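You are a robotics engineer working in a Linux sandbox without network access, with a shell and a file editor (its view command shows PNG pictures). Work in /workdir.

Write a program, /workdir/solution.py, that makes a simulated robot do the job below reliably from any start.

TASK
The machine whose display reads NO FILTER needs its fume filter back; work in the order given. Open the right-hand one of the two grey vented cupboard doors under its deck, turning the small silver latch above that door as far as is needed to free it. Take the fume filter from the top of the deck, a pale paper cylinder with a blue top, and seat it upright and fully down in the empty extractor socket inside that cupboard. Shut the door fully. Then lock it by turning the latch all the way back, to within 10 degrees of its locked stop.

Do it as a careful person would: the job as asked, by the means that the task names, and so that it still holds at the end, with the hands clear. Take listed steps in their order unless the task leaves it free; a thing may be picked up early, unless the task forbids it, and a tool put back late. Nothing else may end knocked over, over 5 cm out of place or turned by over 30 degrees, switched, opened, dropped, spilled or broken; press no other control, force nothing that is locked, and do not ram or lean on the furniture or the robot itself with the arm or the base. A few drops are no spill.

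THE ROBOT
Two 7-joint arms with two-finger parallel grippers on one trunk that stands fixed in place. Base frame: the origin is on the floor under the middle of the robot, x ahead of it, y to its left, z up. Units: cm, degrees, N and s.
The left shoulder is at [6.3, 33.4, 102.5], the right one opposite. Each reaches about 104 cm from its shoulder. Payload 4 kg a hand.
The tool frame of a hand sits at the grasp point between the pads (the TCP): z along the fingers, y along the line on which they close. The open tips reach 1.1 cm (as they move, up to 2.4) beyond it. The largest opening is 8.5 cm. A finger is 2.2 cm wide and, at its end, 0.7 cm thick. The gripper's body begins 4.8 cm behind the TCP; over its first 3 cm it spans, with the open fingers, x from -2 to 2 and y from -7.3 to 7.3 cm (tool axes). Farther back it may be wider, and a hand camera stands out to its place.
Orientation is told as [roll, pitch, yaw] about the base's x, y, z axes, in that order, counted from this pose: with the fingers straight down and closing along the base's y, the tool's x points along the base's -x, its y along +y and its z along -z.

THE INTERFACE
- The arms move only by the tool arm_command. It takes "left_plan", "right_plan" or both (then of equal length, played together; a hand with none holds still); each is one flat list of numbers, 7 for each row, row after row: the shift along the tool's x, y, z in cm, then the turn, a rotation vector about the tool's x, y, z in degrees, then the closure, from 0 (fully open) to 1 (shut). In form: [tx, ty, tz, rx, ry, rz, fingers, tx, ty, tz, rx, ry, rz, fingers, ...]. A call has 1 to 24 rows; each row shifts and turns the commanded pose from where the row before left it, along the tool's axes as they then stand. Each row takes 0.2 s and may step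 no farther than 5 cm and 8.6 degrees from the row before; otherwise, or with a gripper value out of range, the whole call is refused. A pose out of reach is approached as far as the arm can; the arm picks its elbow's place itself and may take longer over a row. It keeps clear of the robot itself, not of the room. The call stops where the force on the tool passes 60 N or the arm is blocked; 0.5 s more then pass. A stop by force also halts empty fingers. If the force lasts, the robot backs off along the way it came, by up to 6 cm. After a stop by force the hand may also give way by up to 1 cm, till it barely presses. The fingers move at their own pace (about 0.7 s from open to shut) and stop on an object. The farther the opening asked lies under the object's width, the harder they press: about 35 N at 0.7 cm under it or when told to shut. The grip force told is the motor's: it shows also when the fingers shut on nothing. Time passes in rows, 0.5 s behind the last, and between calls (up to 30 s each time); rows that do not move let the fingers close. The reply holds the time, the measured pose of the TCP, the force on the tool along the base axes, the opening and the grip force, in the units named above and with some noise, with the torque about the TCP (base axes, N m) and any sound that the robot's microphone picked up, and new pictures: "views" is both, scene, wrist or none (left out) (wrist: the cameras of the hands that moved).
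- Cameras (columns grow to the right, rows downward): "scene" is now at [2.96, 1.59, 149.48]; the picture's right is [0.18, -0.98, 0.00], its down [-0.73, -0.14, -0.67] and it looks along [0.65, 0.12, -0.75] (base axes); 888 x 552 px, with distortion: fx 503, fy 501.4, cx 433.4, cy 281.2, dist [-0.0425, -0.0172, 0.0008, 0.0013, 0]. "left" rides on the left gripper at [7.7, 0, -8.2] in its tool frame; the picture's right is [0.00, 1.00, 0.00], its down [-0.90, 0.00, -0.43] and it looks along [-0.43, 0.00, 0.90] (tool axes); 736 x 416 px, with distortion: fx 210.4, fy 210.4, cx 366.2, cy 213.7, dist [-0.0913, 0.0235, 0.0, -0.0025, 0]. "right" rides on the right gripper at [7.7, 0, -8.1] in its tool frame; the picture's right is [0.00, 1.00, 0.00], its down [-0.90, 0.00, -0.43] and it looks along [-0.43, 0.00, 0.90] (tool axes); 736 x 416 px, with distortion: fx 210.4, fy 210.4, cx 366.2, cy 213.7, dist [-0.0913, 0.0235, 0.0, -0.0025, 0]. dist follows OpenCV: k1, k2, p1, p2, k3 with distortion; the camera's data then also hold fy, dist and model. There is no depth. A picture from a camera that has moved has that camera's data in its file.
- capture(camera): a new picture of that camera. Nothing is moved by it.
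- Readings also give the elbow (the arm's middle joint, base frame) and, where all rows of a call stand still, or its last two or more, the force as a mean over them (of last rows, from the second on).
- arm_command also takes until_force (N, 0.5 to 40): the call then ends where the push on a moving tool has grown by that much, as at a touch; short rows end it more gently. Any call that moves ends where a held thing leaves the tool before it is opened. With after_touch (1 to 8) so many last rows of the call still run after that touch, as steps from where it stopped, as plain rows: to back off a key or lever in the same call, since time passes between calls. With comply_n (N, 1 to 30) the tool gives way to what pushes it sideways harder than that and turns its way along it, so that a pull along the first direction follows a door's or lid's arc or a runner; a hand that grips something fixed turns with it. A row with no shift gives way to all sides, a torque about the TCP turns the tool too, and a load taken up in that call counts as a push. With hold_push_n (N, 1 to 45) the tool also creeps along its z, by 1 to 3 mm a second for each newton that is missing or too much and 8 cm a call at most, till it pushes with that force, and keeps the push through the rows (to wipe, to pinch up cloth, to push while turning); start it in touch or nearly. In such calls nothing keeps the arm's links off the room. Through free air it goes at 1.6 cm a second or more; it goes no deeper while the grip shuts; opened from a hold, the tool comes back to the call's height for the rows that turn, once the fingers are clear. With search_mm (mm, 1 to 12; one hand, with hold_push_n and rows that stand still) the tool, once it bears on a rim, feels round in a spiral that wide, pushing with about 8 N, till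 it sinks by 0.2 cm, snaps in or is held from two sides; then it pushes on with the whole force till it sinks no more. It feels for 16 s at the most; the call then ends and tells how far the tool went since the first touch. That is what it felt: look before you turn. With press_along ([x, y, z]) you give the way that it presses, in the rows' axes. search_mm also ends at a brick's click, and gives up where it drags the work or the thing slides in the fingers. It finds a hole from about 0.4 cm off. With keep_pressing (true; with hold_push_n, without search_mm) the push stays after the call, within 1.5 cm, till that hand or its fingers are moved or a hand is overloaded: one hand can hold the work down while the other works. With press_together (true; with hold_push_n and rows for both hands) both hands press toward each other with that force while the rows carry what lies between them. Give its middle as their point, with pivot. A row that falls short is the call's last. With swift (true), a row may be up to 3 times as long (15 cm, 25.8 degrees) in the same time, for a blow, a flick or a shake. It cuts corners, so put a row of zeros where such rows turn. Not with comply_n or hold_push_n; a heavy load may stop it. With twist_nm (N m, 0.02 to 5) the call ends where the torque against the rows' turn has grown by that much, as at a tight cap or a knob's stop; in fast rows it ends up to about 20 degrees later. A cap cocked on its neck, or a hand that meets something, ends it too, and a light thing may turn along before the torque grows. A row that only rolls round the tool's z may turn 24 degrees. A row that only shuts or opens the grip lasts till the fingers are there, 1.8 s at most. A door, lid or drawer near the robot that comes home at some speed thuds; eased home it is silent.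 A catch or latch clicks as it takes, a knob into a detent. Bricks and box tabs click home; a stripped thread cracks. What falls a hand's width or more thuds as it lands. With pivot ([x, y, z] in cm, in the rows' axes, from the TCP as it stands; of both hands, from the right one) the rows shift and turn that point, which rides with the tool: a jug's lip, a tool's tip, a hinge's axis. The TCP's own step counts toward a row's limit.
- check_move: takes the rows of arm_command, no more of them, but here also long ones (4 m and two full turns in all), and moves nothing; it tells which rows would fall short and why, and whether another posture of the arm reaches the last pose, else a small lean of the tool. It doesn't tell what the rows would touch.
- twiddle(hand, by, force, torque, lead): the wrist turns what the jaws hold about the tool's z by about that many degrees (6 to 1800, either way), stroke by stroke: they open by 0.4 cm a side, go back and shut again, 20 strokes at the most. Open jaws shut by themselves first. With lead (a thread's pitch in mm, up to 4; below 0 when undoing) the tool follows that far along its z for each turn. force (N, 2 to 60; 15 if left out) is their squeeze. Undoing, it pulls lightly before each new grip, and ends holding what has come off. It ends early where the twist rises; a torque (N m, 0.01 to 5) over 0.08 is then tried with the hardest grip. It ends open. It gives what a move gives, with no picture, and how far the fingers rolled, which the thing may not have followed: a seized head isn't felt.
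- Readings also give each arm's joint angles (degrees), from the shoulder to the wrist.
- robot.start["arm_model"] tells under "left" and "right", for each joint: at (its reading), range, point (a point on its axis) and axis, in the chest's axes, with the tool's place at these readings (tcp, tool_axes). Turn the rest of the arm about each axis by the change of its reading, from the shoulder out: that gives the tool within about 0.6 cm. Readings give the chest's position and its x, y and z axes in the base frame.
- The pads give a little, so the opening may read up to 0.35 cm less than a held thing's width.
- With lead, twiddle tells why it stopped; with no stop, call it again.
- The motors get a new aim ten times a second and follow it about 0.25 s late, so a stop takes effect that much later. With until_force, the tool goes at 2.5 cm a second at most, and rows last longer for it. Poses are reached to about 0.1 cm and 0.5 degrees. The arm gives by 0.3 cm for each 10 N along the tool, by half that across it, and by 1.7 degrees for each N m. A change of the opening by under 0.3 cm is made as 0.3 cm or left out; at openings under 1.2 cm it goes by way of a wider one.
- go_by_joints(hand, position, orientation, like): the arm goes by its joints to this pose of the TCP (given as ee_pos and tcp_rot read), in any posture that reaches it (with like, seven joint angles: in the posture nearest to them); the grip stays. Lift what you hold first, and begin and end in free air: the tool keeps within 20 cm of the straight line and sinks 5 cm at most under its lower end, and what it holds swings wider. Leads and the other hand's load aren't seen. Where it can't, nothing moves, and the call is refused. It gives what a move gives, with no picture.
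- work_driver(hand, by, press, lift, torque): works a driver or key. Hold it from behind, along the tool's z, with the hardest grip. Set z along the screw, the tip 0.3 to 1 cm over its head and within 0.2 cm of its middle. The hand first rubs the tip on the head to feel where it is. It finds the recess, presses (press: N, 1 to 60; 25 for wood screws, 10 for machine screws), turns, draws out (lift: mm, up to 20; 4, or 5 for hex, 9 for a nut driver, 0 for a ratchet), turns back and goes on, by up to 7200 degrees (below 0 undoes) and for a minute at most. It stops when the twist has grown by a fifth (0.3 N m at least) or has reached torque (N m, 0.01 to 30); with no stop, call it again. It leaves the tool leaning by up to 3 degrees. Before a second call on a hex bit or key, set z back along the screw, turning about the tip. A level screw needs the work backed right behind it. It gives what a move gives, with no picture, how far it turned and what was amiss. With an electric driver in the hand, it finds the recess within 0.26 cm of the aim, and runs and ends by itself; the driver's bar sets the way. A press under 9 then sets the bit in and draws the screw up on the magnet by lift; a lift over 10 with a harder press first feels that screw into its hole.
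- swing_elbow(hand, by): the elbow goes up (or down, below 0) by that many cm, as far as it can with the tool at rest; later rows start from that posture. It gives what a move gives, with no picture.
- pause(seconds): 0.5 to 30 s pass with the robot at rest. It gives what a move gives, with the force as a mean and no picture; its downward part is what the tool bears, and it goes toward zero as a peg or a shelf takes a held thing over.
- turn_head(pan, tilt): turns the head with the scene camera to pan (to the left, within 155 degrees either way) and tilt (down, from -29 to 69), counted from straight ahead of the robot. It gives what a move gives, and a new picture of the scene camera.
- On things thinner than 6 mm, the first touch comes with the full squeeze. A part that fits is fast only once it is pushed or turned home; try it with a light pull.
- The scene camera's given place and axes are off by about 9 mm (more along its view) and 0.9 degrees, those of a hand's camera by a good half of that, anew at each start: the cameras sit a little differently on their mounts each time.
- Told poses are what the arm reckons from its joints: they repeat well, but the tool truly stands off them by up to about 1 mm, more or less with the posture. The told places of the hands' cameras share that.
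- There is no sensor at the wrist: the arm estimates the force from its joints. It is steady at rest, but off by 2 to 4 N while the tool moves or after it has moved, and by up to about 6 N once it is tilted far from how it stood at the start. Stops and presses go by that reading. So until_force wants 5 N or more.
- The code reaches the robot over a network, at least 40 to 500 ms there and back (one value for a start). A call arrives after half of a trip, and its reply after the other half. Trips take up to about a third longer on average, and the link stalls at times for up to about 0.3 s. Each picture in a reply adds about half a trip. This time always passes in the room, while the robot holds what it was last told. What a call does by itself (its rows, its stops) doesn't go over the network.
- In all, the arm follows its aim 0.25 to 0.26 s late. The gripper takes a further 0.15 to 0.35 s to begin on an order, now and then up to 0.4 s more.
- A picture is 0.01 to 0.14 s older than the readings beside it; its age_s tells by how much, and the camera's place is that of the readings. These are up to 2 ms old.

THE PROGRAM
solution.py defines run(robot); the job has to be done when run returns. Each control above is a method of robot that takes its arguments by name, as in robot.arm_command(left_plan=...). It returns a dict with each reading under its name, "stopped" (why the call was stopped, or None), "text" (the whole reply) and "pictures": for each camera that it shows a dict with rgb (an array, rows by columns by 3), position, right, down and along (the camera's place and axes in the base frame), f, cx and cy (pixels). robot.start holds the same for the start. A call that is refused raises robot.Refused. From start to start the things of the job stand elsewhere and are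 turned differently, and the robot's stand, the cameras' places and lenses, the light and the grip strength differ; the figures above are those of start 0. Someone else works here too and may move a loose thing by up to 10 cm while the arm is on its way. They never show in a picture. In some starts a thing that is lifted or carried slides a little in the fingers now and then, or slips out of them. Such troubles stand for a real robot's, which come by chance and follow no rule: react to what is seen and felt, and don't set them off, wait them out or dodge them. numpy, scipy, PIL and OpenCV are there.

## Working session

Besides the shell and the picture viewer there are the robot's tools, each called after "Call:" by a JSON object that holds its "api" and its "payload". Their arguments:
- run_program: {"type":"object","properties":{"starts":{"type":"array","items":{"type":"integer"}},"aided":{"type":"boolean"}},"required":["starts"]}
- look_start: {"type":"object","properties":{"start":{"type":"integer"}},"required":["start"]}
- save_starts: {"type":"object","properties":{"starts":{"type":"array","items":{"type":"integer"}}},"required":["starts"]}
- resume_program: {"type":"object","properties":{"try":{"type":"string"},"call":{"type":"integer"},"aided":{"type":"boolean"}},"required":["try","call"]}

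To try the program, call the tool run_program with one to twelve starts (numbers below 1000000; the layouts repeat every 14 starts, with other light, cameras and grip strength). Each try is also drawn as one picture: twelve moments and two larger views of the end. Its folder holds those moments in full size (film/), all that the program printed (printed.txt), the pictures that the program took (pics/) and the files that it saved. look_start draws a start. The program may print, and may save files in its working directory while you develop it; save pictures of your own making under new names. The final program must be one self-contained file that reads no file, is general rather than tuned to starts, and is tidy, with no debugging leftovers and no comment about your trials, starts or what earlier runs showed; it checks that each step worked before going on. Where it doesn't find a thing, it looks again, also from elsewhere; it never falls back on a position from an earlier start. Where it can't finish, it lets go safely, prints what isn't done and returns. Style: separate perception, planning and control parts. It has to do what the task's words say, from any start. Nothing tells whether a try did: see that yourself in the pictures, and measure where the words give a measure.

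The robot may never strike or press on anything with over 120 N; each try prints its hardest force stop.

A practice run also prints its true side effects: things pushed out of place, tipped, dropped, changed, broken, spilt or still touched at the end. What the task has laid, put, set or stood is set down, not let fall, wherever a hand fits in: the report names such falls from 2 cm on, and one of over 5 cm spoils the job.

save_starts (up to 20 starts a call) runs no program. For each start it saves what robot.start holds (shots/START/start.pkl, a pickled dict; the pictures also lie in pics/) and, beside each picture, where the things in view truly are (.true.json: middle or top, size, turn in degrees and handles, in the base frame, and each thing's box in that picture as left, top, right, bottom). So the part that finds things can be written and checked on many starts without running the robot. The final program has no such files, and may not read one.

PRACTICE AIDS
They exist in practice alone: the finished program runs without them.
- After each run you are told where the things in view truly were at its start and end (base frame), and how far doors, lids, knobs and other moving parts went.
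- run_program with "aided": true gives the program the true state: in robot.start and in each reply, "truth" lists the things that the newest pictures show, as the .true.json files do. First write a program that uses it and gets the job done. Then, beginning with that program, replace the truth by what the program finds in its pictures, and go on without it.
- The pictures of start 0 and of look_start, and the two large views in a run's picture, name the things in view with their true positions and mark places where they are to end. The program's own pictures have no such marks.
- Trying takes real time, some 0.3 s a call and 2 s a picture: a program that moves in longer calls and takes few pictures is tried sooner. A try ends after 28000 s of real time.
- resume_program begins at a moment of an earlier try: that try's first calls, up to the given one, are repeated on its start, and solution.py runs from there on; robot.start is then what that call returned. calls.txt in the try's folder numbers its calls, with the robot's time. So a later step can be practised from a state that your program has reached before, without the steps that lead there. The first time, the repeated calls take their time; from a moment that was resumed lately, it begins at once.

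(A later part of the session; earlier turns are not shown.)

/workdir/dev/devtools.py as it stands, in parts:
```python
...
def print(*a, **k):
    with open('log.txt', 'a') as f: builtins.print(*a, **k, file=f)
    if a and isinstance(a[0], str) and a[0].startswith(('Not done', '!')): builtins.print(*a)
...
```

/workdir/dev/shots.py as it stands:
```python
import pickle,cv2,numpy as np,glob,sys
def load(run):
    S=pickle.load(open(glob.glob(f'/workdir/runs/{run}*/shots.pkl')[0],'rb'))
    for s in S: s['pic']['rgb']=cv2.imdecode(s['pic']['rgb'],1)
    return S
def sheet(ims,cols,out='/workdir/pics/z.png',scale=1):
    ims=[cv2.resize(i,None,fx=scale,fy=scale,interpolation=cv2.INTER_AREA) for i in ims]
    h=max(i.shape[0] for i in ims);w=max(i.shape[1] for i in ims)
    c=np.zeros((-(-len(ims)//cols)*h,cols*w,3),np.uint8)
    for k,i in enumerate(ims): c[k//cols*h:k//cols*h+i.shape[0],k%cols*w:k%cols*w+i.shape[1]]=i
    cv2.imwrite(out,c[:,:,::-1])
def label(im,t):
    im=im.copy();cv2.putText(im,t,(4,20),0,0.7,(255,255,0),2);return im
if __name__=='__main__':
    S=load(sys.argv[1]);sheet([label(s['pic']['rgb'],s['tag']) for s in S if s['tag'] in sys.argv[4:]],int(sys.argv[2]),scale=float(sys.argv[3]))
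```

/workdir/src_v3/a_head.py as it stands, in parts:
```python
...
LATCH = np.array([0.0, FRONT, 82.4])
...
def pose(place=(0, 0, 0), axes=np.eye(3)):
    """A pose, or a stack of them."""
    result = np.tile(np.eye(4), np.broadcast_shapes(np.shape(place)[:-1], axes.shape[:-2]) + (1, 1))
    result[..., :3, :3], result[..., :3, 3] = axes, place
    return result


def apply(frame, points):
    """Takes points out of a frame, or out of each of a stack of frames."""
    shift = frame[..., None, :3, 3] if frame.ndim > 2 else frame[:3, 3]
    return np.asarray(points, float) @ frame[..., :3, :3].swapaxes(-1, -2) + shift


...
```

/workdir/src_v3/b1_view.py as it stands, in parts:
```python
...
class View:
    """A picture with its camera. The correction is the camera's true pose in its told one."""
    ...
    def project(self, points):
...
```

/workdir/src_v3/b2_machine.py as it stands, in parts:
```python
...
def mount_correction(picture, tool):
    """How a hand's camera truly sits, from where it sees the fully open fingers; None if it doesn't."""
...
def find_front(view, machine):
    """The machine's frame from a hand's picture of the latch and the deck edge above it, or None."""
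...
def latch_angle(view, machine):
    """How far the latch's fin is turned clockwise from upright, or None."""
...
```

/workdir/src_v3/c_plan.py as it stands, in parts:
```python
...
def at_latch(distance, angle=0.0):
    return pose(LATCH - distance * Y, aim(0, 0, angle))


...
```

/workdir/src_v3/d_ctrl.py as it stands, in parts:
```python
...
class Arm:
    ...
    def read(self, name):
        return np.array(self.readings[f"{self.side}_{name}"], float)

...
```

View /workdir/pics/z.png

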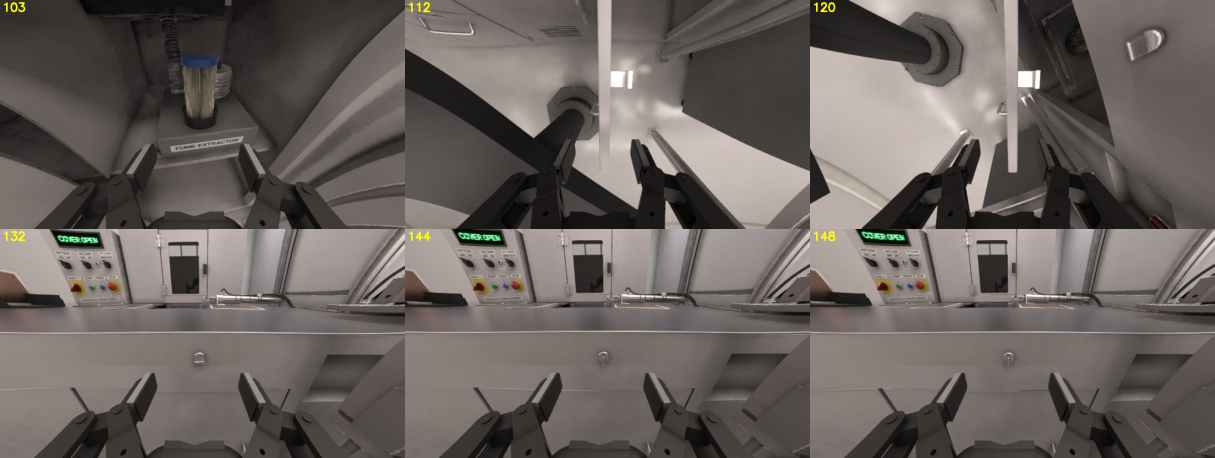

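```bash
cd /workdir && cat > /tmp/t12.py <<'E'
import glob,json,sys
src=''.join(open(f'/workdir/src/{n}.py').read() for n in('a_head','b1_view','b2_machine','b3_filter','c_plan'))
LOG=[]
ns={'print':lambda *a:LOG.append(a)}; exec(src,ns); globals().update({k:v for k,v in ns.items() if k not in('print','__builtins__')})
from PIL import Image
sys.path.insert(0,'/workdir/dev')
from shots import sheet,label
np.set_printoptions(precision=2,suppress=True)
CAM=pose((7.7,0,-8.1),Rotation.from_matrix(np.column_stack([[0,1,0],[-.9,0,-.43],[-.43,0,.9]])).as_matrix())
def pic(f):
    p=json.load(open(f[:-4]+'.json')); p['rgb']=np.array(Image.open(f).convert('RGB')); return p
ims=[]
for d in sorted(glob.glob('/workdir/runs/020_*')+glob.glob('/workdir/runs/019_*')):
    fs=sorted(glob.glob(d+'/pics/*right.png'))[1:]
    p=pic(fs[0]); mount=mount_correction(p,View(p).pose@inv(CAM)); out=[]
    for f in (fs[-2:] if d.endswith('t58') else fs[-1:]):
        p=pic(f); v=View(p,mount); M=find_front(v,View(p).pose@inv(CAM)@inv(at_latch(6))); latch_angle(v,M)
        out.append(f"{LOG[-1][1][3]:.0f} ({LOG[-1][2]:.2f})")
        if d.endswith('t58'):
            c=v.project(apply(M,LATCH)).astype(int); ims.append(cv2.resize(p['rgb'][c[1]-22:c[1]+26,c[0]-24:c[0]+24],None,fx=7,fy=7,interpolation=cv2.INTER_CUBIC))
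    print(d[18:],*out,end=' | ')
sheet(ims,2)
E
python3 /tmp/t12.py; tail -12 runs/020_start58/calls.txt | tr '\n' ';'
```

```text
start1009 -1 (0.76) | start161993 1 (0.77) | start19247 1 (0.69) | start2382 2 (0.58) | start3755 0 (0.79) | start40620 -1 (0.76) | start47 1 (0.90) | start48 0 (0.67) | start5128 -2 (0.88) | start583366 1 (0.60) | start6501 0 (0.63) | start7874 -1 (0.43) | start49 0 (0.66) | start50 0 (0.65) | start51 1 (0.75) | start52 0 (0.67) | start53 1 (0.87) | start54 -1 (0.85) | start55 -2 (0.74) | start56 0 (0.67) | start57 -3 (0.83) | start58 6 (0.42) 2 (0.73) | start59 0 (0.56) | start60 -2 (0.63) | 109 264.6 s arm_command;110 270.0 s arm_command;111 271.8 s arm_command;112 273.8 s arm_command;113 274.9 s arm_command;114 276.6 s arm_command;115 276.7 s capture;116 278.1 s arm_command;117 279.2 s go_by_joints;118 280.6 s arm_command;119 280.7 s capture;120 282.0 s arm_command;
```

View /workdir/pics/z.png

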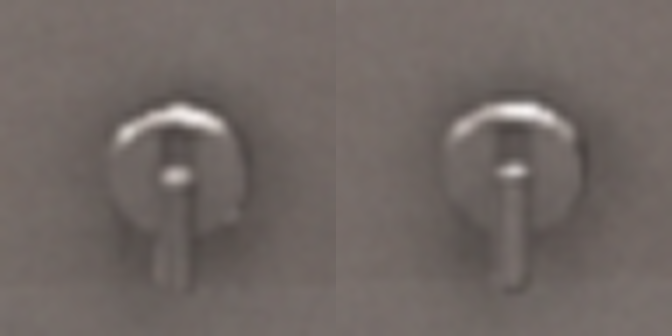

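```bash
cd /workdir && cmp solution.py runs/020_start60/solution.py && md5sum solution.py && wc -l solution.py
```

```text
1992953987f9c8adc735111742663a12  solution.py
1356 solution.py
```

```bash
cd /workdir && md5sum solution.py && wc -l solution.py && python3 -c "import ast;ast.parse(open('solution.py').read());print('parses')"
```

```text
1992953987f9c8adc735111742663a12  solution.py
1356 solution.py
parses
```

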